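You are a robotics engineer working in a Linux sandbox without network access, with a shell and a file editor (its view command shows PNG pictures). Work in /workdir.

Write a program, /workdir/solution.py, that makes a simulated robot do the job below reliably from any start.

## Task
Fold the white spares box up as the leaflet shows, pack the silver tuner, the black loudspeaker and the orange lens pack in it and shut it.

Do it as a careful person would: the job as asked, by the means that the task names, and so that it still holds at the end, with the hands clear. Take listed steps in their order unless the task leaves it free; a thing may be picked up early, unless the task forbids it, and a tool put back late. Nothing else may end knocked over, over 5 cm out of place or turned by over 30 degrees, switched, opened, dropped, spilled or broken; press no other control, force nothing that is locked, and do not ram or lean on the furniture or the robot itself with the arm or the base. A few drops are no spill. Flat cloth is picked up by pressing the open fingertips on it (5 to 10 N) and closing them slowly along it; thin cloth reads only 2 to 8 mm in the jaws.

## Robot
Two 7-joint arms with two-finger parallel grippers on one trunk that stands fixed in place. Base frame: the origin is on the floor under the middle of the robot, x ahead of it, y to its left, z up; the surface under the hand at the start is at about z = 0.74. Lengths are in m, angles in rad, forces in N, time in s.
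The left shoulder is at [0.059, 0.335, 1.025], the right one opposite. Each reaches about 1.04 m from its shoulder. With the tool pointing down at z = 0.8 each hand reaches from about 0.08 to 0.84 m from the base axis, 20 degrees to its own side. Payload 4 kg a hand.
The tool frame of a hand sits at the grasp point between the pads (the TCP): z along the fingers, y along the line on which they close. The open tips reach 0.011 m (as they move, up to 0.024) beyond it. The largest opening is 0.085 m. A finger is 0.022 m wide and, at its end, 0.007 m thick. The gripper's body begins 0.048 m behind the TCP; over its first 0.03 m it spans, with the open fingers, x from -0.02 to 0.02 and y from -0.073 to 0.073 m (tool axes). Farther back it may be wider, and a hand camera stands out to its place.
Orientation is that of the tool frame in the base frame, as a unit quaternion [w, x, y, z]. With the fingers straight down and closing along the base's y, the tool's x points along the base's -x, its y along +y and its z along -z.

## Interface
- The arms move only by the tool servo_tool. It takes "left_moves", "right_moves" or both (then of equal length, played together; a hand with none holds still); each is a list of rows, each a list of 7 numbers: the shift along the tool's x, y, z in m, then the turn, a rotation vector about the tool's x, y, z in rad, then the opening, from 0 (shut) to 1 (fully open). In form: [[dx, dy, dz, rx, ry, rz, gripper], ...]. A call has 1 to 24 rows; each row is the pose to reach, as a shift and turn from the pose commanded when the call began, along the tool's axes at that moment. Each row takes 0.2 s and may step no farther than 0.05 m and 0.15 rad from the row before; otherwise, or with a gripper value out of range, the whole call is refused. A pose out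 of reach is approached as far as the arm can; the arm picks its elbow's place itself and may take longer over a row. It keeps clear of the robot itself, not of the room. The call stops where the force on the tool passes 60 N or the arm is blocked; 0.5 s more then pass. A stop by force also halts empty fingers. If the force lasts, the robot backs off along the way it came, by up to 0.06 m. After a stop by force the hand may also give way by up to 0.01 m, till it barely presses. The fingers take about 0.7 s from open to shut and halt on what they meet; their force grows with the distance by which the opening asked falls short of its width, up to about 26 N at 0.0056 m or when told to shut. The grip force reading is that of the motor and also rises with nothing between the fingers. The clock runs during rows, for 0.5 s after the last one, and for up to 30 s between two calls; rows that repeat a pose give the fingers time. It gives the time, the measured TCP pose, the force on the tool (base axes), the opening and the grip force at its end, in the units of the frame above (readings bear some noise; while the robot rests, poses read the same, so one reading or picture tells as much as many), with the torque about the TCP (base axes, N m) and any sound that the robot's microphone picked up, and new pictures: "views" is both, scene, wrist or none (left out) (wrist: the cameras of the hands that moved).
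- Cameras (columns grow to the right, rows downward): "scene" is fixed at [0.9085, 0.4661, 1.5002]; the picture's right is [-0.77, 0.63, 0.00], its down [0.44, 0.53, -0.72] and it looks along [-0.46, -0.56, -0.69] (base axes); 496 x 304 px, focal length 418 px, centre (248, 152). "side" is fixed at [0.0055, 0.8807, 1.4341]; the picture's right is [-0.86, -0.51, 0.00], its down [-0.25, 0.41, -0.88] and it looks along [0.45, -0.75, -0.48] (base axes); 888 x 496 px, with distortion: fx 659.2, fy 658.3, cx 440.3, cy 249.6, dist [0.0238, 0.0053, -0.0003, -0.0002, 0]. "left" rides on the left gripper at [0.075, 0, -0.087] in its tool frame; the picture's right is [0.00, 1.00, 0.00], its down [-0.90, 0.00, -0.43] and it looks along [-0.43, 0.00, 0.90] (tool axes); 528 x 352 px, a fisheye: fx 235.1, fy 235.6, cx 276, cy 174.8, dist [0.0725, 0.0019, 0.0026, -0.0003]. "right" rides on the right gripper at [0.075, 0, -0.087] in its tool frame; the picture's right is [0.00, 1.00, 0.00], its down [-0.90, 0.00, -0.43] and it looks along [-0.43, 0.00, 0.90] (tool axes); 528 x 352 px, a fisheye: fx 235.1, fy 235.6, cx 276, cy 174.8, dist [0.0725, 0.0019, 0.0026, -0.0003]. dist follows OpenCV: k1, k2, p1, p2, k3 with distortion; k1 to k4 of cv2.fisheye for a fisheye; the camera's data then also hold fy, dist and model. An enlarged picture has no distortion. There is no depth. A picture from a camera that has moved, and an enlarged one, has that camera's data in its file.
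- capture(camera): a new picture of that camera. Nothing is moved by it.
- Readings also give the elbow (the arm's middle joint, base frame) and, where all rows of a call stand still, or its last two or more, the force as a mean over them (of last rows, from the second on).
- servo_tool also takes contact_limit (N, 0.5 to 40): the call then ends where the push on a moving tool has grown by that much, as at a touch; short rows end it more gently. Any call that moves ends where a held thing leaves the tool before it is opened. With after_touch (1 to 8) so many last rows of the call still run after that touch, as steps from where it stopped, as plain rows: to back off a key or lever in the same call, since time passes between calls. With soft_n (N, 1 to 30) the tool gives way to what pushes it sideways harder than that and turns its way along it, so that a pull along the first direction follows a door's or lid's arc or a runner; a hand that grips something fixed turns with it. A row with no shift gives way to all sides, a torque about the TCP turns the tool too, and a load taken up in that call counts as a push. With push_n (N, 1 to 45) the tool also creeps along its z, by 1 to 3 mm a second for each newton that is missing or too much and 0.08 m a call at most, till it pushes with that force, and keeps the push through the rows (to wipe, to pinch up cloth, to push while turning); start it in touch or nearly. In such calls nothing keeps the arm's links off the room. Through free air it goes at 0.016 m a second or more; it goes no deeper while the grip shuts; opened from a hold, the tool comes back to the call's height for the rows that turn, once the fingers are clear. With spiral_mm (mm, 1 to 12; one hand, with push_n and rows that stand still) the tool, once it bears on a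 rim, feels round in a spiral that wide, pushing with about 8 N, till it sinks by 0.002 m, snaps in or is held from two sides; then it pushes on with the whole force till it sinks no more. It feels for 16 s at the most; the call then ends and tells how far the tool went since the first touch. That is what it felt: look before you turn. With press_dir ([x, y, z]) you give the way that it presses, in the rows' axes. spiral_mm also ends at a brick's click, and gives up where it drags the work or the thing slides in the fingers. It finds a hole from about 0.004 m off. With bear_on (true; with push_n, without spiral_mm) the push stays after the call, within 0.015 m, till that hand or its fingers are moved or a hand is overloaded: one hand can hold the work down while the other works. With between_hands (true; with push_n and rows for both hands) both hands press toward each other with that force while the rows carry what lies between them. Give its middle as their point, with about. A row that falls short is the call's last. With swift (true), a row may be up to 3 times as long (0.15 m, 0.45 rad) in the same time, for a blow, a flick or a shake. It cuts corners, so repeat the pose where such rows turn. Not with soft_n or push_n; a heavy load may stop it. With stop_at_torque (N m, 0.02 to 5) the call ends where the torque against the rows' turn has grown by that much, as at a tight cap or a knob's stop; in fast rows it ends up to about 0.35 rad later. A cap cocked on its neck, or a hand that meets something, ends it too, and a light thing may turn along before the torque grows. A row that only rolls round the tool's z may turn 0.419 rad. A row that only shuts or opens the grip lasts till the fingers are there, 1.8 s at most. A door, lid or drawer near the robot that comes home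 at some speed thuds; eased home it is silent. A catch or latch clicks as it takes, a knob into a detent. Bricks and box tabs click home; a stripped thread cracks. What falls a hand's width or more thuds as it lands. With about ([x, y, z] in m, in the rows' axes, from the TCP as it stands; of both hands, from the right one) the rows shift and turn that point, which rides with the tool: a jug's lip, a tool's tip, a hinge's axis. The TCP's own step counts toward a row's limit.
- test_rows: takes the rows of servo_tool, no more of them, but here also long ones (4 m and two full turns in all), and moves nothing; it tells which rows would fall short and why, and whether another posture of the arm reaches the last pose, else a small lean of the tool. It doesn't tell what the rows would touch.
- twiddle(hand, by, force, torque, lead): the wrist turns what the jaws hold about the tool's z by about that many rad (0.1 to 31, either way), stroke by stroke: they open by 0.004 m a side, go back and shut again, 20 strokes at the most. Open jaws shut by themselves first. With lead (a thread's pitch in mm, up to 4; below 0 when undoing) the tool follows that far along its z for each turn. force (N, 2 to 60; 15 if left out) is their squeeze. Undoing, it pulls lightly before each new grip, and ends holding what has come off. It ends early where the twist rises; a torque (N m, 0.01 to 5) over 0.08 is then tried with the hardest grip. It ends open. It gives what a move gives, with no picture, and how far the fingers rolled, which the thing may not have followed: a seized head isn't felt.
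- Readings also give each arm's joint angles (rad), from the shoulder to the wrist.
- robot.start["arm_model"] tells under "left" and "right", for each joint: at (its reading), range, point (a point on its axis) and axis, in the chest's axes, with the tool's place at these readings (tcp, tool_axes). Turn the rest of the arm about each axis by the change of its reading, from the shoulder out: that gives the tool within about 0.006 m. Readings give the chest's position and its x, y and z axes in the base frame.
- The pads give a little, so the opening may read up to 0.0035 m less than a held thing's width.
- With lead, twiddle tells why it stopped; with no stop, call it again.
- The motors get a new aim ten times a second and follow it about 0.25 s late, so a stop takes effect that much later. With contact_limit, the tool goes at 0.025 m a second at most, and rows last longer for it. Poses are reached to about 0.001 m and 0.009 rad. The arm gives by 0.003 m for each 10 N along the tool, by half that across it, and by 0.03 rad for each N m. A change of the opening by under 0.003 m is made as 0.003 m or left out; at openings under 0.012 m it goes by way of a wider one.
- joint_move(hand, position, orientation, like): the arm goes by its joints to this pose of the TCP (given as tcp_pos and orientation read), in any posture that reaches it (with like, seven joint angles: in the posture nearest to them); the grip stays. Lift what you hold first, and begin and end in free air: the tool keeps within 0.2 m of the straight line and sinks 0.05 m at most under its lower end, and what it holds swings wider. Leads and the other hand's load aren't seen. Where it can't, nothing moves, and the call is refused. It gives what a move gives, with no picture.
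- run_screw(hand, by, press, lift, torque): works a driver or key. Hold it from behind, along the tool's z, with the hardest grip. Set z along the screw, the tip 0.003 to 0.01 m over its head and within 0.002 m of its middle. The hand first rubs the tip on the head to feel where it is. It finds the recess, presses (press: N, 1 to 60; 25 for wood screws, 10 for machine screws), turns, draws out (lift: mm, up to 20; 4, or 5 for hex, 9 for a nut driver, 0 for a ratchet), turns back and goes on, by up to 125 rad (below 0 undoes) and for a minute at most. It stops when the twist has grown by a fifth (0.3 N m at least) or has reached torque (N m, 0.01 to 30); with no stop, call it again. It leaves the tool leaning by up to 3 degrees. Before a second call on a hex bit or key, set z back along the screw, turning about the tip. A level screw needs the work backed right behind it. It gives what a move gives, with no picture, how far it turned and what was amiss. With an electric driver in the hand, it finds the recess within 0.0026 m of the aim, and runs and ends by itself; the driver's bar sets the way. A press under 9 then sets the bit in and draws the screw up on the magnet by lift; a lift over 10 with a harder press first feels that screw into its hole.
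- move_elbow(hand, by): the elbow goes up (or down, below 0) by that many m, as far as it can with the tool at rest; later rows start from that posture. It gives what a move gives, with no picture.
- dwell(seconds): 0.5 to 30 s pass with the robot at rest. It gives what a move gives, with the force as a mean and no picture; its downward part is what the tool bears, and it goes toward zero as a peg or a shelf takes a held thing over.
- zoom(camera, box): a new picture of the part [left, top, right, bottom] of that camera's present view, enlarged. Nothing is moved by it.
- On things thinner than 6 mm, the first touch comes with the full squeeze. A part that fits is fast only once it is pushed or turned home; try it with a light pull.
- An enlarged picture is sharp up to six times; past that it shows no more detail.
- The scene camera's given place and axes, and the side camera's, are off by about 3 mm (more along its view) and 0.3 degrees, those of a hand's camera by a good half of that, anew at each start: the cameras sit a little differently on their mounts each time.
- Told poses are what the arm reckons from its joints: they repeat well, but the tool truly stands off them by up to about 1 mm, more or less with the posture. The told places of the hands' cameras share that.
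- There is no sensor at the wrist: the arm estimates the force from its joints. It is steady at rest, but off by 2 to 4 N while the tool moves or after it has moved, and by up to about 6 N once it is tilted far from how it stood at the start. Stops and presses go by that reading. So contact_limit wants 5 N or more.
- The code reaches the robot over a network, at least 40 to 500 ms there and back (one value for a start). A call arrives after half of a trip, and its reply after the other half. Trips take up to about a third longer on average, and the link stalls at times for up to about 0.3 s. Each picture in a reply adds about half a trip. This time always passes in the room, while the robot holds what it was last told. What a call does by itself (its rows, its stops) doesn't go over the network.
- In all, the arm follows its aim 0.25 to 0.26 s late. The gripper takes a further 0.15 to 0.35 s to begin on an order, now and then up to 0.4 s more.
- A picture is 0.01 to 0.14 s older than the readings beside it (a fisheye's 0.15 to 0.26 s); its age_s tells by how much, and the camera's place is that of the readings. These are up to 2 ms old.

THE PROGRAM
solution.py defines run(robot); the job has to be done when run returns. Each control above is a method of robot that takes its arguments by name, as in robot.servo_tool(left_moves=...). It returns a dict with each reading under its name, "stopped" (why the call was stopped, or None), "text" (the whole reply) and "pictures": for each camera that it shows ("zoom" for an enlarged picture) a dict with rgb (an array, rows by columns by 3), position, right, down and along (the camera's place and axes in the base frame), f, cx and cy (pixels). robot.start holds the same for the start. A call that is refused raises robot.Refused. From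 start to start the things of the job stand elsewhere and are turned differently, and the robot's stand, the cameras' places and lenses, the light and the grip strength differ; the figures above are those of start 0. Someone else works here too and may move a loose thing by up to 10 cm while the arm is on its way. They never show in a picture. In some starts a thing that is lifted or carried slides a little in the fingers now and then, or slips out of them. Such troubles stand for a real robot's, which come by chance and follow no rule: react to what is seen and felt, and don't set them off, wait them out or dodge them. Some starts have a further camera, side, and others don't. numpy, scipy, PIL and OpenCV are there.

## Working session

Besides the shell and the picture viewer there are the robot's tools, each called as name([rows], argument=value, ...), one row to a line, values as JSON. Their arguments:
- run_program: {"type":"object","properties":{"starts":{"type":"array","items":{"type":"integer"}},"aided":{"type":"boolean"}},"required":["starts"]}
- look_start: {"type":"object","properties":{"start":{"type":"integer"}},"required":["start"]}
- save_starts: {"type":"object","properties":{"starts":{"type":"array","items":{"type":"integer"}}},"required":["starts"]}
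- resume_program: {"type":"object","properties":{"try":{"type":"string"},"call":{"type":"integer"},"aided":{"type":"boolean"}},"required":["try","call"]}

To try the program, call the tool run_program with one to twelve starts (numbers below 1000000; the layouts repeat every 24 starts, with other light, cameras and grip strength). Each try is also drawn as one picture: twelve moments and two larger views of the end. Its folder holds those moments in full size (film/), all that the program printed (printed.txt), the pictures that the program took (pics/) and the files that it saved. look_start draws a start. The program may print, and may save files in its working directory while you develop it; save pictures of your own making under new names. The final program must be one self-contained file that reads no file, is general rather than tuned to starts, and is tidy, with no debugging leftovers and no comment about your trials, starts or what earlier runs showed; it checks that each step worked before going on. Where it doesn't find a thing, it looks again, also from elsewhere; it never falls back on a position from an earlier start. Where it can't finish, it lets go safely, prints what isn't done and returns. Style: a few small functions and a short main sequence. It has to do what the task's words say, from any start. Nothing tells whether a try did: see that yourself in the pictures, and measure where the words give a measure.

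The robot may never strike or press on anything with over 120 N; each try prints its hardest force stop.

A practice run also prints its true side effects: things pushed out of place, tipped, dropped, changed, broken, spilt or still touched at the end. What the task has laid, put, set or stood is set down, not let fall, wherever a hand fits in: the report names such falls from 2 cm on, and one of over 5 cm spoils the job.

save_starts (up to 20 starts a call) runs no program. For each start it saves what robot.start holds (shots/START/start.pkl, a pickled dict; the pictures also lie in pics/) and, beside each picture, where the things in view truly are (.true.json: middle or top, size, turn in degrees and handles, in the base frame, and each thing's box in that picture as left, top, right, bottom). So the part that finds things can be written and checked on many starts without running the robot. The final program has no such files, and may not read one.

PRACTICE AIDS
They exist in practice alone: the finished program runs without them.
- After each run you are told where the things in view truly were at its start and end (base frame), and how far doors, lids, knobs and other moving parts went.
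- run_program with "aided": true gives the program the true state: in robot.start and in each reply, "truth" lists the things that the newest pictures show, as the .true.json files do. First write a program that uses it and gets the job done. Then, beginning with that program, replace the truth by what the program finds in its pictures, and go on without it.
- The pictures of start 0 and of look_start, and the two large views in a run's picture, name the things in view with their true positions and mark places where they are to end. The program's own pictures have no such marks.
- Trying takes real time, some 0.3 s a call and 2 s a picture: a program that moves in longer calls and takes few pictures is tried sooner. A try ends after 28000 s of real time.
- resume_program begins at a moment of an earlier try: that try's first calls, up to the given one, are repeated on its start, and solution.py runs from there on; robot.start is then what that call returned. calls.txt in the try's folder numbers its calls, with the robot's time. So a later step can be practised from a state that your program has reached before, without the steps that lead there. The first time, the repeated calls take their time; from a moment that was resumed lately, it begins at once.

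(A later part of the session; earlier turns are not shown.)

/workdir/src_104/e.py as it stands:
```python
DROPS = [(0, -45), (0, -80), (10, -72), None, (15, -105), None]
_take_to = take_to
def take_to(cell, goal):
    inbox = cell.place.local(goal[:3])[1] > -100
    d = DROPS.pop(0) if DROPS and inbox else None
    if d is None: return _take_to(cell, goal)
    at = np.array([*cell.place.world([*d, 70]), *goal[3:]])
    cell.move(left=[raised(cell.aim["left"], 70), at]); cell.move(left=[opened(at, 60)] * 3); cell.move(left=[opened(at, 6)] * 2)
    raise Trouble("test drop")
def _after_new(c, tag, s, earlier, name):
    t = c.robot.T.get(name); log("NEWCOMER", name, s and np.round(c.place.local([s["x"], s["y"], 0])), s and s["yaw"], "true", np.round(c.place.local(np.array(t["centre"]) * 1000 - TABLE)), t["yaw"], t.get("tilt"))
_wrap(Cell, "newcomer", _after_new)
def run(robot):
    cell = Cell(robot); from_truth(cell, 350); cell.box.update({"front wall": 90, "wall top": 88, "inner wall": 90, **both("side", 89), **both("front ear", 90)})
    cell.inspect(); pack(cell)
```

```bash
cd /workdir; cat src/p2_sight.py; cat src/dev.py; cat src/e.py; cat tools/build.sh tools/lg.sh tools/sm.sh tools/ed.py
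```

```text
# ---------------------------------------------------------------- the box and the things

def mirrored(outline):
    return outline + [(-x, y) for x, y in reversed(outline)]


# name: parent, a point of the crease, bearing away from the crease, outline on the flat blank
PANELS = {
    "base": (None, (0, 0), 0, mirrored([(86.5, -81.5), (86.5, 81.5)])),
    "front wall": ("base", (0, -81.5), -90, mirrored([(88, -81.5), (88, -130.5)])),
    "wall top": ("front wall", (0, -130.5), -90, mirrored([(86, -130.5), (85, -137.4)])),
    "inner wall": ("wall top", (0, -137.4), -90,
                   mirrored([(84, -137.4), (81, -183.5), (63, -183.5), (61, -188.7), (33, -188.7), (31, -183.5)])),
    "back wall": ("base", (0, 81.5), 90, mirrored([(87, 81.5), (87, 130.5)])),
    "lid": ("back wall", (0, 130.5), 90, mirrored([(83.5, 130.5), (83.5, 283.6)])),
    "flap": ("lid", (0, 283.6), 90, mirrored([(78, 283.6), (66, 324)])),
}
SIGN = {"near": 1, "far": -1}
for side, sign in SIGN.items():
    for name, parent, crease, bearing, outline in (
            ("side", "base", (86.5, 0), 0, [(86.5, -80), (135.7, -80), (135.7, 80), (86.5, 80)]),
            ("front ear", side + " side", (0, -78.3), -90,
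             [(89.5, -78.3), (134, -78.3), (134, -119), (124, -139), (89.5, -139)]),
            ("back ear", side + " side", (0, 78.3), 90,
             [(89.5, 78.3), (134.5, 78.3), (134.5, 115), (124, 135), (89.5, 135)]),
            ("wing", "lid", (82, 0), 0,
             [(82, 138), (90, 140), (100, 145), (112, 158), (124, 180), (124, 260), (82, 276)])):
        PANELS[f"{side} {name}"] = (parent, (sign * crease[0], crease[1]), 90 + sign * (bearing - 90),
                                    [(sign * x, y) for x, y in outline])
HALF_CARD = 1.4
COLOUR_WEIGHTS = np.float32([1, 0.3, 0.3])
LEAST_SHARE = {"orange": 0.15, "black": 0.55, "silver": 0.6}  # glare may whiten much of a thing

# name: length, width and height of the body; where it goes in the box
THINGS = {
    "silver tuner": ((52, 38, 17), (-33, -18)),
    "black loudspeaker": ((70, 32, 19), (0, 40)),
    "orange lens pack": ((56, 40, 20), (38, -18)),
}


def folded(angles):
    """For each panel, the map from the flat blank to the box's frame."""
    maps = {None: (np.eye(3), UP * HALF_CARD)}
    for name, (parent, crease, bearing, _) in PANELS.items():
        (outer, shift), point = maps[parent], np.array([*crease, 0.0])
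        own = turn(unit(bearing - 90), angles[name]) if angles.get(name) else np.eye(3)
        maps[name] = (outer @ own, outer @ (point - own @ point) + shift)
    return maps


def on_panel(name, point, angles):
    """A point of the blank (z counts from the middle of the card) in the box's frame."""
    axes, shift = folded(angles)[name]
    return axes @ point + shift


def place_of(state):
    return Place(state["x"], state["y"], state["yaw"])


def located(point):
    return {"x": float(point[0]), "y": float(point[1])}


def apart(one, other):
    return np.hypot(one["x"] - other["x"], one["y"] - other["y"])


def box_faces(state):
    maps, place = folded(state), place_of(state)
    spin, origin = turn(UP, place.yaw), place.world(UP * state.get("z", 0))
    return [(outline @ maps[name][0][:, :2].T + maps[name][1]) @ spin.T + origin
            for name, (*_, outline) in PANELS.items()]


def block_faces(state):
    """The faces of a thing, its top first."""
    corners = np.array([[x, y, z] for x in (-0.5, 0.5) for y in (-0.5, 0.5) for z in (0, 1)]) * state["size"]
    corners = place_of(state).world(corners + UP * state["z"])
    return [corners[list(face)] for face in ((1, 3, 7, 5), (0, 1, 3, 2), (4, 5, 7, 6), (0, 1, 5, 4), (2, 3, 7, 6))]


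def top_edges(state):
    top = block_faces(state)[0]
    return [top[[corner - 1, corner]] for corner in range(4)]


# ---------------------------------------------------------------- sight

def on_ground(eye, points):
    """Where the lines of sight through the points meet the table."""
    return eye[:2] + (points[:, :2] - eye[:2]) * eye[2] / np.maximum(eye[2] - points[:, 2:], eye[2] / 3)


class View:
    """A hand camera's picture, laid out on a patch of the table's plane."""

    def __init__(self, picture, balls, low, high, cell, mounting=0, edge=0):
        self.eye = np.array(picture["position"]) * 1000 - TABLE + mounting
        self.low, self.cell = np.array(low, float), cell
        self.x, self.y = np.meshgrid(*(np.arange(a, b, cell, dtype=np.float32) for a, b in zip(low, high)))
        rays = (np.dstack([self.x, self.y, 0 * self.x]) - self.eye).astype(np.float32)
        rays /= np.linalg.norm(rays, axis=2, keepdims=True)
        right, down, along = (rays @ np.float32(picture[axis]) for axis in ("right", "down", "along"))
        off_axis = np.arccos(np.clip(along, -1, 1 - 1e-7))
        bent = off_axis * (1 + sum(k * off_axis ** (2 * n + 2) for n, k in enumerate(picture["dist"]))) / np.sin(off_axis)
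        u, v = picture["cx"] - 0.5 + picture["f"] * bent * right, picture["cy"] - 0.5 + picture["fy"] * bent * down
        rows, columns = picture["rgb"].shape[:2]
        self.rgb = cv2.remap(picture["rgb"].astype(np.float32), np.float32(u), np.float32(v), cv2.INTER_LINEAR) + 1
        self.seen = (u > 1) & (u < columns - 2) & (v > 1) & (v < rows - 2) & (off_axis < 1.02) & (self.x > edge)
        for centre, radius in balls:
            distance = np.linalg.norm(centre - self.eye)
            if distance > radius + 12:
                self.seen &= rays @ np.float32(centre - self.eye) < np.sqrt(distance ** 2 - radius ** 2)
        self.red, self.blue = self.rgb[..., 0], np.log(self.rgb[..., 2] / self.rgb[..., 0])
        lit = self.seen & (self.rgb[..., 2] > 60)
        if lit.sum() < 500:
            raise Trouble("the table is out of sight")
        table = lit & (abs(self.blue - np.percentile(self.blue[lit], 88)) < 0.07)
        self.warmth = np.median(self.blue[table]) - self.blue
        self.light = self.red / np.median(self.red[table])

    def foreign(self):
        """+1 where the colour is not the table's, -1 where it is."""
        return np.clip(np.maximum((self.warmth - 0.14) / 0.07, (self.red - 218) / 15), -1, 1)

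    def card(self):
        """+1 where there is white card, -1 where there is table, 0 where neither shows."""
        return self.sharpened(self.foreign() * self.seen)

    def solid(self):
        """+1 where something lies on the table, -1 where the table is bare."""
        return np.maximum(self.foreign(), np.clip((0.4 - self.light) / 0.1, -1, 1)) * self.seen

    def coloured(self, colour):
        """+1 where something of that colour lies, -1 where the table is bare."""
        orange = self.warmth + np.log(self.rgb[..., 1] / self.rgb[..., 2]) > 0.72
        black = self.light * np.exp(-self.warmth) < 0.72
        return np.minimum(self.solid(), {"orange": orange, "black": black & ~orange, "silver": ~black & ~orange}[colour])

    def shows(self, colour, faces):
        """Whether the faces outline a thing of that colour, rather than part of something larger."""
        outline = self.outline(faces) > 0
        body, own = outline & self.seen, self.coloured(colour) > 0
        if body.sum() < 0.7 * outline.sum() or self.agreement(self.solid(), faces) < 0.42:
            return False
        _, patches = cv2.connectedComponents(np.uint8(own))
        colours = (name for name, least in LEAST_SHARE.items() if (self.coloured(name)[body] > 0).mean() > least)
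        return next(colours, None) == colour and np.isin(patches, patches[body & own]).sum() < 1.7 * outline.sum()

    def edges(self):
        """How sharply the colour changes in each cell."""
        return cv2.morphologyEx(np.log(cv2.blur(self.rgb, (2, 2))), cv2.MORPH_GRADIENT, np.ones((3, 3))).max(axis=2)

    def sharpened(self, rough):
        """Rough evidence, with its borders moved to halfway between the colours on either side."""
        def brush(size):
            return cv2.getStructuringElement(cv2.MORPH_ELLIPSE, (int(size / self.cell) | 1,) * 2)

        def nearby(core):
            size = (int(16 / self.cell) | 1,) * 2
            weight = cv2.blur(np.float32(core), size)
            return cv2.blur(self.rgb * core[..., None], size) / np.maximum(weight, 1e-6)[..., None], weight > 0.02

        inside, outside = cv2.erode(np.uint8(rough > 0.3), brush(10)), cv2.erode(np.uint8(rough < -0.3), brush(4))
        (front, has_front), (back, has_back) = nearby(inside), nearby(outside)
        contrast = (front - back) * COLOUR_WEIGHTS
        share = ((self.rgb - back) * contrast).sum(axis=2) / np.maximum(((front - back) * contrast).sum(axis=2), 1)
        unlike_both = (rough > 0.3) & (share < 0)
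        border = has_front & has_back & (inside == 0) & self.seen & ~unlike_both
        return np.where(border, np.clip(2 * share - 1, -1, 1), rough)

    def outline(self, faces):
        """The cells that the faces hide from the camera."""
        mask = np.zeros(self.x.shape, np.uint8)
        for face in faces:
            cv2.fillPoly(mask, [np.int32((on_ground(self.eye, face) - self.low) / self.cell * 16)], 1, shift=4)
        return mask

    def fit(self, evidence, faces, state, steps):
        """Changes the entries of the state named in steps till the faces cover the evidence best."""
        def score(trial):
            mask = self.outline(faces(trial))
            return cv2.mean(evidence, mask)[0] * cv2.countNonZero(mask)

        evidence, best = np.float32(evidence), None
        for scale in (1, 1 / 2, 1 / 4, 1 / 8, 1 / 16):
            best, better = score(state), True
            while better:
                better = False
                for key, sense in ((key, sense) for key in steps for sense in (1, -1)):
                    trial = {**state, key: state[key] + sense * scale * steps[key]}
                    if key in PANELS and trial[key] < (-60 if "ear" in key else 0):
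                        continue
                    value = score(trial)
                    if value > best + 2:
                        state, best, better = trial, value, True
        return state, best

    def agreement(self, evidence, faces):
        """How well the rim of the faces' outline parts evidence inside from none outside: 1 at best."""
        mask = self.outline(faces)
        brush = np.ones((int(12 / self.cell) | 1,) * 2, np.uint8)
        inside, outside = (mask > cv2.erode(mask, brush)) & self.seen, (cv2.dilate(mask, brush) > mask) & self.seen
        if min(inside.sum(), outside.sum()) * self.cell ** 2 < 300:
            return 0.0
        return float(evidence[inside].mean() - evidence[outside].mean()) / 2


def table_bounds(views):
    """The x of the table's near edge, and the y to which it is seen to reach on the right."""
    blue = sum((view.foreign() < -0.5) & view.seen & (view.light > 0.5) for view in views)
    share = blue.sum(axis=0) / np.maximum(sum(view.seen for view in views).sum(axis=0), 30)
    cell, x, y = views[0].cell, views[0].x[0], views[0].y[:, 0]
    rise = np.convolve(share, np.repeat([1, -1], int(20 / cell)), "same")
    return float(x[np.argmax(rise)] - cell / 2), float(y[np.argmax((blue > 0).sum(axis=1) * cell > 100)])


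def likely_places(view, evidence, faces, state, yaws, margin=20):
    """For each yaw, the state moved to where the evidence lies in the faces and not round them; the best first."""
    found, evidence, middle = [], np.float32(evidence), np.array([view.x.mean(), view.y.mean()], float)
    for yaw in yaws:
        shape = faces({**state, **located(middle), "yaw": yaw})
        mask = view.outline(shape)
        rim = cv2.dilate(mask, np.ones((int(2 * margin / view.cell) | 1,) * 2, np.uint8))
        scores = cv2.filter2D(evidence, -1, np.float32(2.0 * mask - rim), borderType=cv2.BORDER_CONSTANT)
        best = np.unravel_index(np.argmax(scores), scores.shape)
        shift = ([view.x[best], view.y[best]] - middle) * (1 - np.vstack(shape)[:, 2].mean() / view.eye[2])
        found.append((scores[best], {**state, **located(middle + shift), "yaw": yaw}))
    return [state for _, state in sorted(found, key=lambda pair: -pair[0])]


# ---- dev overlay
import sys as _sys, time as _time
_LOG = open("log.txt", "w")
def log(*a, both=False):
    print(*a, file=_LOG); _LOG.flush()
    if both: print(*a)
class Spy:
    def __init__(s, robot):
        s._r = robot; s.start = robot.start; s.Refused = robot.Refused; s.n = 0; s.T = {}; s.fresh = set(); s.note(robot.start); s.time = robot.start.get("time", 0)
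    def note(s, r):
        s.fresh = set(); s.time = r.get("time", getattr(s, "time", 0))
        for t in r.get("truth") or []:
            n = t["name"].replace("white spares box", "").strip() or "box"
            n = n.replace("right ", "near ").replace("left ", "far ").replace("lid wing", "wing").replace("lid flap", "flap")
            s.T[n] = t; s.fresh.add(n)
    def __getattr__(s, name):
        def f(**k):
            r = getattr(s._r, name)(**k); s.n += 1; s.note(r)
            if name == "servo_tool":
                for l in r["text"].split("\n"):
                    if l.strip() and not l.startswith(("stops so", "time", "left_", "right_", "chest", "left joints", "right joints")): log("   >", l[:200])
            return r
        return f
def _short(n): return "".join(w[0] for w in n.split()).upper()
def _true_place(spy):
    A, B = [], []
    for n, p in {"box": (0, 0), "near side": (86.5, 0), "far side": (-86.5, 0), "front wall": (0, -81.5), "back wall": (0, 81.5)}.items():
        if n in spy.fresh and (n == "box" or "pivot" in spy.T[n]):
            A.append(p); B.append(np.array(spy.T[n].get("pivot", spy.T[n]["centre"])[:2]) * 1000)
    if len(A) < 3: return None
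    A, B = np.array(A, float), np.array(B); a, b = A - A.mean(0), B - B.mean(0)
    yaw = np.degrees(np.arctan2((a[:, 0] * b[:, 1] - a[:, 1] * b[:, 0]).sum(), (a * b).sum()))
    return Place(*(B.mean(0) - turn(UP, yaw)[:2, :2] @ A.mean(0)), yaw % 360)
_said = {}
def show(cell, tag):
    spy = cell.robot; out = f"[{spy.n}] {spy.time:.0f}s {tag}: "
    pl = cell.place if "x" in cell.box else WORLD
    for h in HANDS:
        out += f"{h[0].upper()}{np.round(pl.local(cell.tip(h))).astype(int).tolist()}F{np.round(cell.force(h) @ turn(UP, pl.yaw)).astype(int).tolist()}w{cell.width(h):.0f}" + (f"g{cell.reading[h + '_grip_force']:.0f} " if cell.width(h) > 2 and cell.reading[h + '_grip_force'] > 3 else " ")
    ey = cell.reading["right_elbow"][1] * 1000
    if ey < -585: out += f"ELBOW{ey:.0f} "
    for h in HANDS:
        if cell.reading[h + "_joint angles"][1] < 0.03: out += f"J2{h[0]}{cell.reading[h + '_joint angles'][1]:.2f} "
    if "box" in spy.fresh:
        b = spy.T["box"]; out += f"box{np.round(pl.local(np.array(b['centre']) * 1000 - TABLE)).astype(int).tolist()}y{wrap(b['yaw'] - pl.yaw):.0f}t{b['tilt']} "
    for n, t in spy.T.items():
        if "now" in t and n in spy.fresh and abs(t["now"] - _said.get(n, 0)) > 1.5:
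            _said[n] = t["now"]; out += f"{_short(n)}={t['now']:.0f} "
    log(out.replace(", ", ","))
def _wrap(cls, name, after):
    old = getattr(cls, name)
    def f(self, *a, **k):
        fr = _sys._getframe(1); tag = f"{fr.f_code.co_name}:{fr.f_lineno}"
        try: r = old(self, *a, **k)
        except Exception as e:
            show(self, tag + " EXC " + str(e)[:60]); raise
        after(self, tag, r, *a, **k); return r
    setattr(cls, name, f)
_wrap(Arms, "move", lambda c, tag, r, *a, **k: show(c, tag))
_wrap(Arms, "wait", lambda c, tag, r, *a, **k: show(c, tag))
_k = [0]
def _after_fit(c, tag, r, photo, guesses, steps):
    s, q = r; spy = c.robot; tp = _true_place(spy)
    out = f"[{spy.n}] FIT {tag} q{q:.2f} at {s['x']:.1f},{s['y']:.1f},{s['yaw']:.1f} "
    if tp: out += f"err {s['x'] - tp.x:.1f},{s['y'] - tp.y:.1f},{wrap(s['yaw'] - tp.yaw):.1f} "
    if "z" in steps: out += f"z{s['z']:.1f} "
    for n in steps:
        if n in PANELS: out += f"{_short(n)} {s[n]:.0f}" + (f"({spy.T[n]['now']:.0f}) " if n in spy.fresh else " ")
    log(out)
    eye = photo(*WHOLE_TABLE, 8).eye; G = np.vstack([on_ground(eye, f) for f in box_faces(s)])
    v = photo(G.min(0) - 45, G.max(0) + 45, 1.0); m = v.outline(box_faces(s)); rim = m > cv2.erode(m, np.ones((3, 3)))
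    a = np.uint8(np.clip(v.rgb[..., ::-1], 0, 255)); b = np.uint8(127 + 127 * v.card())[..., None].repeat(3, 2); a[rim] = b[rim] = (0, 0, 255)
    cv2.imwrite(f"fit{spy.n:03d}.png", np.hstack([i.transpose(1, 0, 2)[::-1, ::-1] for i in (a, b)]))
_wrap(Cell, "fit_box", _after_fit)
def _after_thing(c, tag, s, photo, name, guess):
    t = c.robot.T.get(name); out = f"[{c.robot.n}] THING {name} guess {guess['x']:.0f},{guess['y']:.0f} "
    if s: out += f"at {s['x']:.0f},{s['y']:.0f},{s['yaw']:.0f} "
    if t: out += f"err {s['x'] - t['centre'][0] * 1000:.1f},{s['y'] - t['centre'][1] * 1000:.1f},{wrap(s['yaw'] - t['yaw'], 180):.0f}" if s else f"true {t['centre']}"
    log(out)
_wrap(Cell, "fit_thing", _after_thing)
_init = Cell.__init__
def _new_init(self, robot): _init(self, Spy(robot))
Cell.__init__ = _new_init
def from_truth(cell, edge):
    """state for a resumed run"""
    cell.edge = edge; cell.end = -700; spy = cell.robot; seen = set()
    for cam in ("scene", "left", "right"): spy.capture(camera=cam); seen |= spy.fresh
    spy.fresh = seen; tp = _true_place(spy)
    cell.box.update(x=tp.x, y=tp.y, yaw=tp.yaw, **{n: spy.T[n]["now"] for n in PANELS if n in spy.T and "now" in spy.T[n]})
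    for n in PANELS:
        if n == "back wall" and n not in spy.T: cell.box[n] = 24
        elif n not in spy.T and n != "base":
            twin = n.replace("near", "FAR").replace("far", "near").replace("FAR", "far")
            cell.box[n] = cell.box[twin] if twin in spy.T else 90 if cell.box["front wall"] > 80 else 0
    for h in HANDS:
        if cell.aim[h][6] < 3: cell.aim[h] = cell.measured(h, 0)
    cell.home = cell.place
    log("resumed", {k: round(v) for k, v in cell.box.items()})
import pickle as _pickle
def _photo(self, hand):
    picture = self.robot.capture(camera=hand)["pictures"][hand]
    balls, mounting = self.bulk(), tool_axes(self.measured(hand)[3:6]) @ self.mounting[hand]
    spy = self.robot; tp = _true_place(spy)
    _pickle.dump(dict(picture={k: v for k, v in picture.items()}, balls=balls, mounting=mounting, box=dict(self.box), things=dict(self.things), edge=self.edge, hand=hand, caller=_sys._getframe(1).f_code.co_name,
                      truth={n: spy.T[n] for n in spy.T}, fresh=set(spy.fresh), place=tp and (tp.x, tp.y, tp.yaw)), open(f"photo{spy.n:03d}.pkl", "wb"))
    return lambda low, high, cell: View(picture, balls, low, high, cell, mounting, self.edge + 4)
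Cell.photo = _photo
DROPS = [(0, -55), None, (10, -72), None, (30, -70), None]
_take_to = take_to
def take_to(cell, goal, height):
    inbox = cell.place.local(goal[:3])[1] > -100
    d = DROPS.pop(0) if DROPS and inbox else None
    if d is None: return _take_to(cell, goal, height)
    at = np.array([*cell.place.world([*d, 70]), *goal[3:]])
    cell.move(left=[raised(cell.aim["left"], 70), at]); cell.move(left=[opened(at, 60)] * 3); cell.move(left=[opened(at, 6)] * 2)
    raise Trouble("test drop")
def _after_new(c, tag, s, earlier, name):
    t = c.robot.T.get(name); log("NEWCOMER", name, s and np.round(c.place.local([s["x"], s["y"], 0])), s and s["yaw"], "true", np.round(c.place.local(np.array(t["centre"]) * 1000 - TABLE)), t["yaw"], t.get("tilt"))
_wrap(Cell, "newcomer", _after_new)
def run(robot):
    cell = Cell(robot); from_truth(cell, 350); cell.box.update({"front wall": 90, "wall top": 88, "inner wall": 90, **both("side", 89), **both("front ear", 90)})
    cell.end = -760; cell.inspect(); pack(cell); close(cell)
#!/bin/bash
# build.sh [dev|e]
cd /workdir; F="src/p1_arms.py src/p2_sight.py src/p3_cell.py src/p4_steps.py src/p5_main.py"
case "$1" in dev) F="$F src/dev.py";; e) F="$F src/dev.py src/e.py";; esac
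cat $F > solution.py; python3 -c "import ast;ast.parse(open('solution.py').read())" && python3 -m pyflakes solution.py 2>/dev/null | head; wc -l solution.py
#!/bin/bash
# lg.sh [run-prefix] : newest run's log
d=$(ls -d /workdir/runs/$1* | tail -1); cat $d/log.txt | cut -c1-${2:-170}
#!/bin/bash
# sm.sh runprefix : exceptions, odd postures and worst fits of each start
for d in /workdir/runs/$1*; do echo "== $(basename $d) $(grep -oE 'ELBOW-[0-9]+' $d/log.txt | sort | tail -1) $(grep -oE 'J2[lr][-0-9.]+' $d/log.txt | sort | head -1) calls $(wc -l < $d/calls.txt)"
grep -E "FIT inspect.*\(|EXC|leant|thud|THING.*true" $d/log.txt | sed -E 's/FIT inspect:[0-9]+ //; s/at [-0-9.,]+ //; s/ L\[.*//' | cut -c1-${2:-100}; done
A, V, C, S, M, D = ["/workdir/src/" + n for n in ("p1_arms.py", "p2_sight.py", "p3_cell.py", "p4_steps.py", "p5_main.py", "dev.py")]
def sub(path, old, new):
    s = open(path).read(); assert s.count(old) == 1, (path, s.count(old), old); open(path, "w").write(s.replace(old, new))
def block(path, start, end, new):
    s = open(path).read(); i = s.index(start); j = s.index(end, i) if end else len(s); open(path, "w").write(s[:i] + new + s[j:])
```

```bash
cd /workdir; ls runs | tail -30
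```

```text
097_start36
098_start36
099_start36
100_start28
100_start31
100_start32
100_start33
100_start35
100_start37
101_start31
102_start28
103_start28
104_start28
105_start38
105_start39
105_start42
105_start44
105_start45
105_start46
106_start28
107_start28
108_start28
109_start28
110_start28
111_start29
111_start34
111_start40
111_start41
111_start43
111_start47
```

```bash
cd /workdir; cp -r src src_111; for s in 111_start43 105_start38 ; do echo == $s; grep -E "roll_front|raise_front|FIT inspect.*FW" runs/$s/log.txt | cut -c1-175 | head -48; done
```

```text
== 111_start43
[88] 167s raise_front:844: L[-17,-206,17]F[-1,0,1]w0 R[-13,30,5]F[1,-1,32]w0 box[1,-1,1]y0t0 
[89] 169s raise_front:845: L[-19,-196,0]F[2,-13,4]w0 R[-13,30,5]F[1,0,33]w0 box[1,-2,1]y-1t0 
[90] 172s raise_front:846: L[-19,-171,46]F[1,-10,9]w0 R[-13,30,5]F[0,1,32]w0 box[1,-1,1]y-1t0 WT=42 IW=20 
[91] 176s raise_front:847: L[-17,-197,8]F[-1,-2,2]w0 R[-13,30,5]F[1,0,33]w0 box[1,-1,1]y-1t0 WT=17 IW=6 
[92] 180s raise_front:850: L[-18,-77,59]F[-1,-6,4]w53 R[-13,30,5]F[1,0,33]w0 box[1,-1,1]y-1t0 NFE=106 FW=92 WT=33 IW=14 FFE=98 
[93] 182s roll_front:867: L[-17,-66,52]F[0,-6,7]w47 R[-13,30,5]F[1,0,33]w0 box[1,-1,1]y-1t0 NFE=110 WT=47 IW=18 FS=80 FFE=102 
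[94] 183s roll_front:867: L[-18,-65,47]F[1,-5,12]w46g4 R[-13,30,5]F[1,0,32]w0 box[1,-1,1]y-1t0 WT=55 IW=23 FS=82 FFE=105 
[95] 185s roll_front:867: L[-18,-66,45]F[4,-6,18]w38g6 R[-13,30,5]F[0,1,32]w0 box[1,-2,1]y-1t0 NFE=106 WT=46 IW=47 
[96] 187s roll_front:867: L[-18,-70,46]F[6,-10,24]w27g21 R[-13,30,5]F[0,1,32]w0 box[1,-2,1]y-1t0 NFE=102 WT=31 IW=73 FFE=100 
[97] 188s roll_front:867: L[-17,-73,22]F[1,-7,6]w23g8 R[-13,30,5]F[0,0,32]w0 box[1,-2,1]y-1t0 NS=87 NFE=92 WT=54 IW=99 FS=87 FFE=92 
[98] 190s roll_front:867: L[-17,-68,15]F[-1,-4,6]w34 R[-13,30,5]F[1,1,33]w0 box[1,-2,1]y-1t0 FW=90 WT=51 IW=94 
[99] 192s roll_front:867: L[-16,-65,6]F[-1,3,1]w42g18 R[-13,30,5]F[1,0,32]w0 box[1,-2,1]y-1t0 NFE=89 FW=84 WT=29 IW=99 FFE=89 
[100] 193s roll_front:867: L[-16,-64,6]F[-4,8,-4]w42g23 R[-13,30,5]F[1,0,33]w0 box[1,-2,1]y-1t0 WT=23 IW=105 
[101] 194s roll_front:867: L[-15,-66,5]F[-2,9,-7]w40g21 R[-13,30,5]F[2,-3,32]w0 box[1,-1,1]y0t0 WT=19 IW=111 
[102] 196s roll_front:867: L[-14,-66,4]F[-4,12,-11]w40g24 R[-13,30,5]F[3,-7,33]w0 box[2,0,1]y0t0 IW=114 
[103] 197s roll_front:867: L[-14,-67,4]F[-5,14,-13]w40g23 R[-13,30,5]F[4,-10,35]w0 box[2,-1,2]y0t0 WT=17 
[104] 198s roll_front:867: L[-13,-68,3]F[-7,18,-13]w40g23 R[-13,30,5]F[4,-14,34]w0 box[2,-1,2]y1t0 IW=117 
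[105] 199s roll_front:869: L[-13,-68,3]F[-7,21,-14]w39g22 R[-13,30,5]F[5,-16,34]w0 box[2,-1,1]y1t0 NS=88 FS=88 
[106] 202s roll_front:871: L[-18,-79,10]F[0,0,-2]w39g21 R[63,-76,61]F[2,-2,-1]w0 box[-2,-12,10]y1t1 
[107] 204s roll_front:873: L[-19,-79,10]F[-2,-2,-2]w36g21 R[63,-76,51]F[2,0,5]w0 box[-4,-12,10]y-1t5 FW=86 WT=19 IW=121 
[108] 206s roll_front:873: L[-18,-80,11]F[-1,-4,1]w16g14 R[63,-74,40]F[1,1,-3]w0 box[2,-5,9]y-6t5 FW=91 WT=47 IW=125 
[109] 208s roll_front:873: L[-18,-82,11]F[-2,-5,1]w11g12 R[62,-73,37]F[2,4,5]w0 box[0,-4,10]y-5t5 WT=58 IW=121 
[110] 209s roll_front:873: L[-18,-82,11]F[-1,-5,1]w11g12 R[59,-73,33]F[1,4,9]w0 box[1,-4,9]y-5t5 
[111] 210s roll_front:873: L[-18,-82,11]F[0,-5,2]w11g12 R[58,-73,30]F[-1,6,16]w0 box[1,-4,9]y-5t5 
[112] 211s roll_front:877: L[-18,-78,13]F[-1,0,0]w85 R[63,-77,24]F[4,-1,6]w0 box[12,-21,1]y-5t0 FW=89 WT=46 IW=111 
[113] 213s roll_front:878: L[-18,-78,13]F[-1,-1,0]w85 R[95,10,90]F[1,-1,0]w0 box[15,-12,1]y-7t0 NFE=86 FW=55 WT=32 IW=73 
[116] FIT inspect:553 q0.67 at 586.2,-213.9,176.2 err -3.9,-2.3,1.2 FW 40(52) WT 52(32) IW 63(72) 
[121] 232s raise_front:849: L[-17,-165,8]F[0,-2,3]w0 R[-14,31,5]F[0,-1,30]w0 box[-4,-2,1]y-1t0 
[122] 237s raise_front:850: L[-18,-76,58]F[1,-4,1]w52 R[-14,31,5]F[0,-1,30]w0 box[-4,-2,1]y-1t0 NS=87 NFE=88 FW=73 
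[123] 238s roll_front:867: L[-18,-68,50]F[-1,-4,3]w46 R[-14,31,5]F[0,-1,30]w0 box[-4,-2,1]y-1t0 FW=86 
[124] 240s roll_front:867: L[-18,-69,39]F[0,-6,3]w44 R[-14,31,5]F[0,-1,30]w0 box[-4,-2,1]y-1t0 FW=84 
[125] 242s roll_front:867: L[-19,-68,32]F[-1,-3,4]w38 R[-14,31,5]F[0,-1,30]w0 box[-4,-2,1]y-1t0 NFE=89 FW=87 WT=36 IW=86 
[126] 243s roll_front:867: L[-18,-72,27]F[-3,-3,2]w29 R[-14,31,5]F[0,-1,30]w0 box[-4,-2,1]y-1t0 WT=41 IW=100 
[127] 244s roll_front:867: L[-19,-70,23]F[1,-6,7]w29g4 R[-14,31,5]F[0,-1,30]w0 box[-4,-2,1]y-1t0 FW=90 WT=43 
[128] 246s roll_front:867: L[-19,-70,15]F[0,-5,6]w32g4 R[-14,31,5]F[0,-1,30]w0 box[-4,-2,1]y-1t0 FW=88 IW=106 
[129] 247s roll_front:867: L[-19,-68,6]F[-5,-1,2]w40g22 R[-14,31,5]F[0,-1,31]w0 box[-4,-2,1]y-1t0 FW=86 WT=20 IW=112 
[130] 248s roll_front:867: L[-19,-68,5]F[-7,3,-2]w40g21 R[-14,31,5]F[1,-1,31]w0 box[-4,-3,1]y-1t0 WT=18 IW=115 
[131] 250s roll_front:867: L[-17,-69,4]F[-6,6,-5]w39g24 R[-14,31,5]F[2,-3,32]w0 box[-3,-2,1]y-0t0 WT=16 IW=119 
[132] 251s roll_front:867: L[-16,-69,4]F[-5,9,-9]w38g24 R[-14,31,5]F[2,-4,32]w0 box[-3,-1,1]y1t0 IW=120 
[133] 252s roll_front:867: L[-15,-70,5]F[-4,10,-10]w38g22 R[-14,31,5]F[2,-5,31]w0 box[-3,-2,2]y1t0 NS=88 
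[134] 253s roll_front:867: L[-15,-70,5]F[-6,14,-11]w38g22 R[-14,31,5]F[3,-6,33]w0 box[-3,-2,2]y1t1 IW=122 
[135] 254s roll_front:869: L[-14,-71,4]F[-6,14,-10]w38g20 R[-14,31,5]F[4,-8,32]w0 box[-2,-2,2]y2t0 
[136] 257s roll_front:871: L[-19,-80,10]F[-1,0,-2]w37g24 R[63,-76,61]F[2,-2,-1]w0 box[-6,-11,9]y1t0 
[137] 259s roll_front:873: L[-19,-81,11]F[-1,-3,1]w17g15 R[63,-75,47]F[0,1,-2]w0 box[0,-6,8]y-6t4 FW=91 WT=47 IW=126 
[138] 261s roll_front:873: L[-19,-82,10]F[0,-4,0]w13g16 R[62,-75,43]F[1,3,3]w0 box[0,-4,8]y-6t4 WT=58 IW=121 
[139] 262s roll_front:873: L[-19,-81,10]F[0,-5,0]w13g17 R[60,-75,39]F[0,2,6]w0 box[0,-4,8]y-6t4 
[140] 263s roll_front:873: L[-19,-81,10]F[1,-5,0]w13g17 R[58,-74,34]F[-2,5,12]w0 box[0,-4,8]y-6t4 
[141] 264s roll_front:873: L[-19,-81,11]F[2,-6,1]w13g16 R[56,-74,31]F[-3,6,18]w0 box[1,-4,8]y-6t4 
== 105_start38
[99] 198s raise_front:833: L[-15,-206,15]F[-1,1,2]w0 R[-15,30,5]F[0,0,32]w0 box[1,-2,1]y0t0 
[100] 200s raise_front:834: L[-16,-197,0]F[3,-15,7]w0 R[-15,30,5]F[-1,0,32]w0 box[1,-2,1]y0t0 
[101] 203s raise_front:835: L[-17,-172,43]F[1,-8,11]w0 R[-15,30,5]F[0,1,32]w0 box[1,-3,1]y0t0 IW=46 WT=18 
[102] 207s raise_front:836: L[-15,-196,7]F[-1,1,0]w0 R[-15,30,5]F[1,1,33]w0 box[1,-3,1]y0t0 IW=20 WT=6 
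[103] 211s raise_front:839: L[-15,-77,57]F[-1,-2,3]w54 R[-15,30,5]F[0,1,32]w0 box[2,-3,1]y0t0 IW=36 NFE=109 WT=17 FW=92 FFE=98 
[104] 213s roll_front:856: L[-15,-67,51]F[0,-2,6]w48 R[-15,30,5]F[0,1,32]w0 box[2,-3,1]y0t0 IW=50 WT=23 
[106] 217s roll_front:856: L[-15,-65,43]F[1,0,15]w48g5 R[-15,30,5]F[-2,4,32]w0 box[1,-2,1]y0t0 IW=73 NFE=105 FS=80 
[108] 220s roll_front:856: L[-15,-67,32]F[-3,1,7]w39 R[-15,30,5]F[-3,4,32]w0 box[1,-1,1]y0t0 IW=105 NFE=91 FS=83 FFE=92 
[109] 221s roll_front:856: L[-14,-68,26]F[1,-1,9]w31g8 R[-15,30,5]F[-3,4,31]w0 box[1,-1,1]y0t0 IW=113 NFE=90 FW=89 FFE=90 
[110] 223s roll_front:856: L[-14,-65,15]F[-4,4,2]w36g16 R[-15,30,5]F[-2,4,32]w0 box[1,-1,1]y0t0 IW=120 WT=18 
[111] 224s roll_front:856: L[-15,-66,11]F[0,0,5]w35g4 R[-15,30,5]F[-3,4,32]w0 box[1,-1,1]y0t0 FS=85 
[112] 226s roll_front:856: L[-15,-67,3]F[0,-1,4]w35 R[-15,30,5]F[-3,4,32]w0 box[2,-1,1]y0t0 
[113] 228s roll_front:856: L[-14,-66,1]F[-2,3,-2]w45g20 R[-15,30,5]F[-2,3,32]w0 box[2,-2,1]y0t0 IW=108 WT=14 FW=85 
[114] 229s roll_front:856: L[-14,-66,1]F[-2,6,-6]w45g20 R[-15,30,5]F[-1,1,32]w0 box[2,-1,2]y0t0 
[115] 230s roll_front:856: L[-13,-67,3]F[-3,9,-10]w45g19 R[-15,30,5]F[0,0,33]w0 box[1,-1,2]y1t1 
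[116] 231s roll_front:856: L[-13,-68,4]F[-1,11,-10]w45g20 R[-15,30,5]F[0,-3,34]w0 box[2,-1,2]y1t1 
[117] 232s roll_front:856: L[-12,-69,3]F[-2,12,-10]w46g20 R[-15,30,5]F[1,-5,33]w0 box[2,0,2]y1t0 
[118] 234s roll_front:858: L[-12,-69,3]F[-3,14,-7]w46g19 R[-15,30,5]F[1,-7,34]w0 box[3,-1,1]y1t0 
[119] 236s roll_front:860: L[-15,-79,6]F[1,0,1]w46g19 R[62,-77,61]F[0,-2,-1]w0 box[0,-11,5]y1t0 NS=86 IW=110 
[120] 238s roll_front:862: L[-15,-80,4]F[-1,-1,-6]w46g19 R[62,-79,55]F[4,0,15]w0 box[0,-10,3]y0t1 
[121] 240s roll_front:862: L[-15,-80,4]F[-3,-1,-8]w46g19 R[61,-79,55]F[7,2,28]w0 box[0,-10,3]y0t1 
[122] 241s roll_front:862: L[-15,-80,3]F[-4,-2,-10]w46g19 R[61,-80,54]F[10,5,40]w0 box[-1,-11,3]y0t1 
[123] 243s roll_front:866: L[-15,-79,7]F[-1,0,0]w85 R[63,-77,34]F[0,-2,1]w0 box[3,-29,2]y-2t0 NS=89 IW=122 FS=89 
[124] 245s roll_front:867: L[-15,-78,9]F[-1,0,1]w85 R[95,9,89]F[-1,-2,0]w0 box[5,-17,1]y-4t0 IW=86 NFE=88 WT=11 FW=68 FS=85 
[127] FIT inspect:544 q0.68 at 544.1,-123.7,178.1 err -2.2,-2.1,1.3 FW 39(52) WT 4(10) IW 96(72) 
[132] 266s raise_front:838: L[-14,-163,5]F[-1,1,2]w0 R[-14,29,5]F[0,-1,32]w0 box[-3,-3,1]y-1t0 
[133] 270s raise_front:839: L[-14,-75,53]F[-2,-1,2]w53 R[-14,29,5]F[0,-1,31]w0 box[-3,-3,1]y-1t0 IW=78 FW=72 
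[134] 271s roll_front:856: L[-15,-71,51]F[5,-9,14]w53g16 R[-14,29,5]F[0,-1,31]w0 box[-3,-2,1]y-1t0 IW=86 WT=1 FW=75 
[135] 274s roll_front:856: L[-15,-71,35]F[2,-9,5]w48g9 R[-14,29,5]F[0,-1,31]w0 box[-3,-2,1]y-1t0 IW=106 WT=7 FW=70 
[136] 275s roll_front:856: L[-15,-70,29]F[-1,-4,6]w44g18 R[-14,29,5]F[0,-1,31]w0 box[-3,-2,1]y-1t0 IW=112 WT=9 FW=74 FS=90 
[137] 276s roll_front:856: L[-15,-69,25]F[1,-3,5]w43g20 R[-14,29,5]F[0,-1,31]w0 box[-3,-2,1]y-1t0 IW=116 NFE=90 WT=5 FFE=92 
[138] 278s roll_front:856: L[-15,-67,19]F[-1,-2,8]w40g19 R[-14,29,5]F[0,-1,31]w0 box[-3,-2,1]y-1t0 NS=91 IW=123 FW=83 FS=92 
[140] 281s roll_front:856: L[-16,-67,9]F[1,-2,1]w35g4 R[-14,29,5]F[1,0,31]w0 box[-3,-2,1]y-1t0 IW=125 WT=14 FW=87 FS=89 FFE=89 
[141] 282s roll_front:856: L[-16,-67,7]F[1,-6,4]w35g4 R[-14,29,5]F[1,1,31]w0 box[-3,-2,1]y-1t0 FW=89 FS=87 
[142] 284s roll_front:856: L[-16,-67,7]F[-2,0,-1]w35g11 R[-14,29,5]F[1,1,31]w0 box[-3,-2,1]y-1t0 
[143] 286s roll_front:856: L[-15,-70,7]F[-2,0,-5]w29g10 R[-14,29,5]F[1,0,31]w0 box[-2,-2,1]y-0t0 IW=132 WT=16 
[144] 287s roll_front:856: L[-15,-72,7]F[-3,2,-8]w26g11 R[-14,29,5]F[1,0,32]w0 box[-2,-2,2]y-0t0 WT=23 FW=90 
[145] 289s roll_front:856: L[-15,-74,9]F[-3,3,-7]w22g10 R[-14,29,6]F[2,-1,32]w0 box[-2,-1,3]y-0t1 IW=130 WT=32 
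[146] 290s roll_front:856: L[-14,-76,9]F[-2,3,-6]w18g10 R[-14,29,6]F[2,-1,32]w0 box[-2,-1,3]y-0t1 IW=128 WT=41 FS=88 
[147] 292s roll_front:858: L[-15,-80,8]F[1,1,-7]w11g9 R[-14,29,5]F[1,-1,31]w0 box[-2,-1,2]y-0t0 IW=122 WT=56 
[148] 295s roll_front:860: L[-16,-80,10]F[0,1,1]w10g5 R[62,-79,61]F[1,-4,-1]w0 box[-4,-1,3]y-0t1 IW=120 WT=59 
[149] 297s roll_front:862: L[-16,-80,7]F[-2,0,-6]w11g7 R[62,-80,55]F[4,-2,15]w0 box[-4,-1,2]y-0t0 
[150] 298s roll_front:862: L[-16,-80,7]F[-2,1,-7]w11g7 R[62,-79,53]F[7,0,26]w0 box[-4,-1,2]y-0t0 IW=103 WT=78 
[151] 300s roll_front:862: L[-16,-80,7]F[-3,0,-8]w11g6 R[61,-79,53]F[10,2,38]w0 box[-5,-1,2]y-0t0 IW=97 WT=84 
[152] 301s roll_front:866: L[-15,-77,13]F[-1,0,0]w85 R[61,-82,52]F[8,0,35]w0 box[-5,-2,5]y-0t3 BW=-2 IW=90 WT=90 
[153] 303s roll_front:867: L[-16,-77,13]F[-1,0,0]w85 R[94,9,89]F[-1,-2,0]w0 box[-5,-1,2]y-0t0 BW=-0 
[156] FIT inspect:544 q0.64 at 546.8,-122.3,179.1 err -1.8,-1.6,0.9 FW 89(89) WT 64(89) IW 81(90) 
[222] FIT inspect:544 q0.72 at 553.7,-17.9,180.5 err 2.3,0.4,0.1 NW 98(100) FW 100 F 50(53) BW 22(23) 
```

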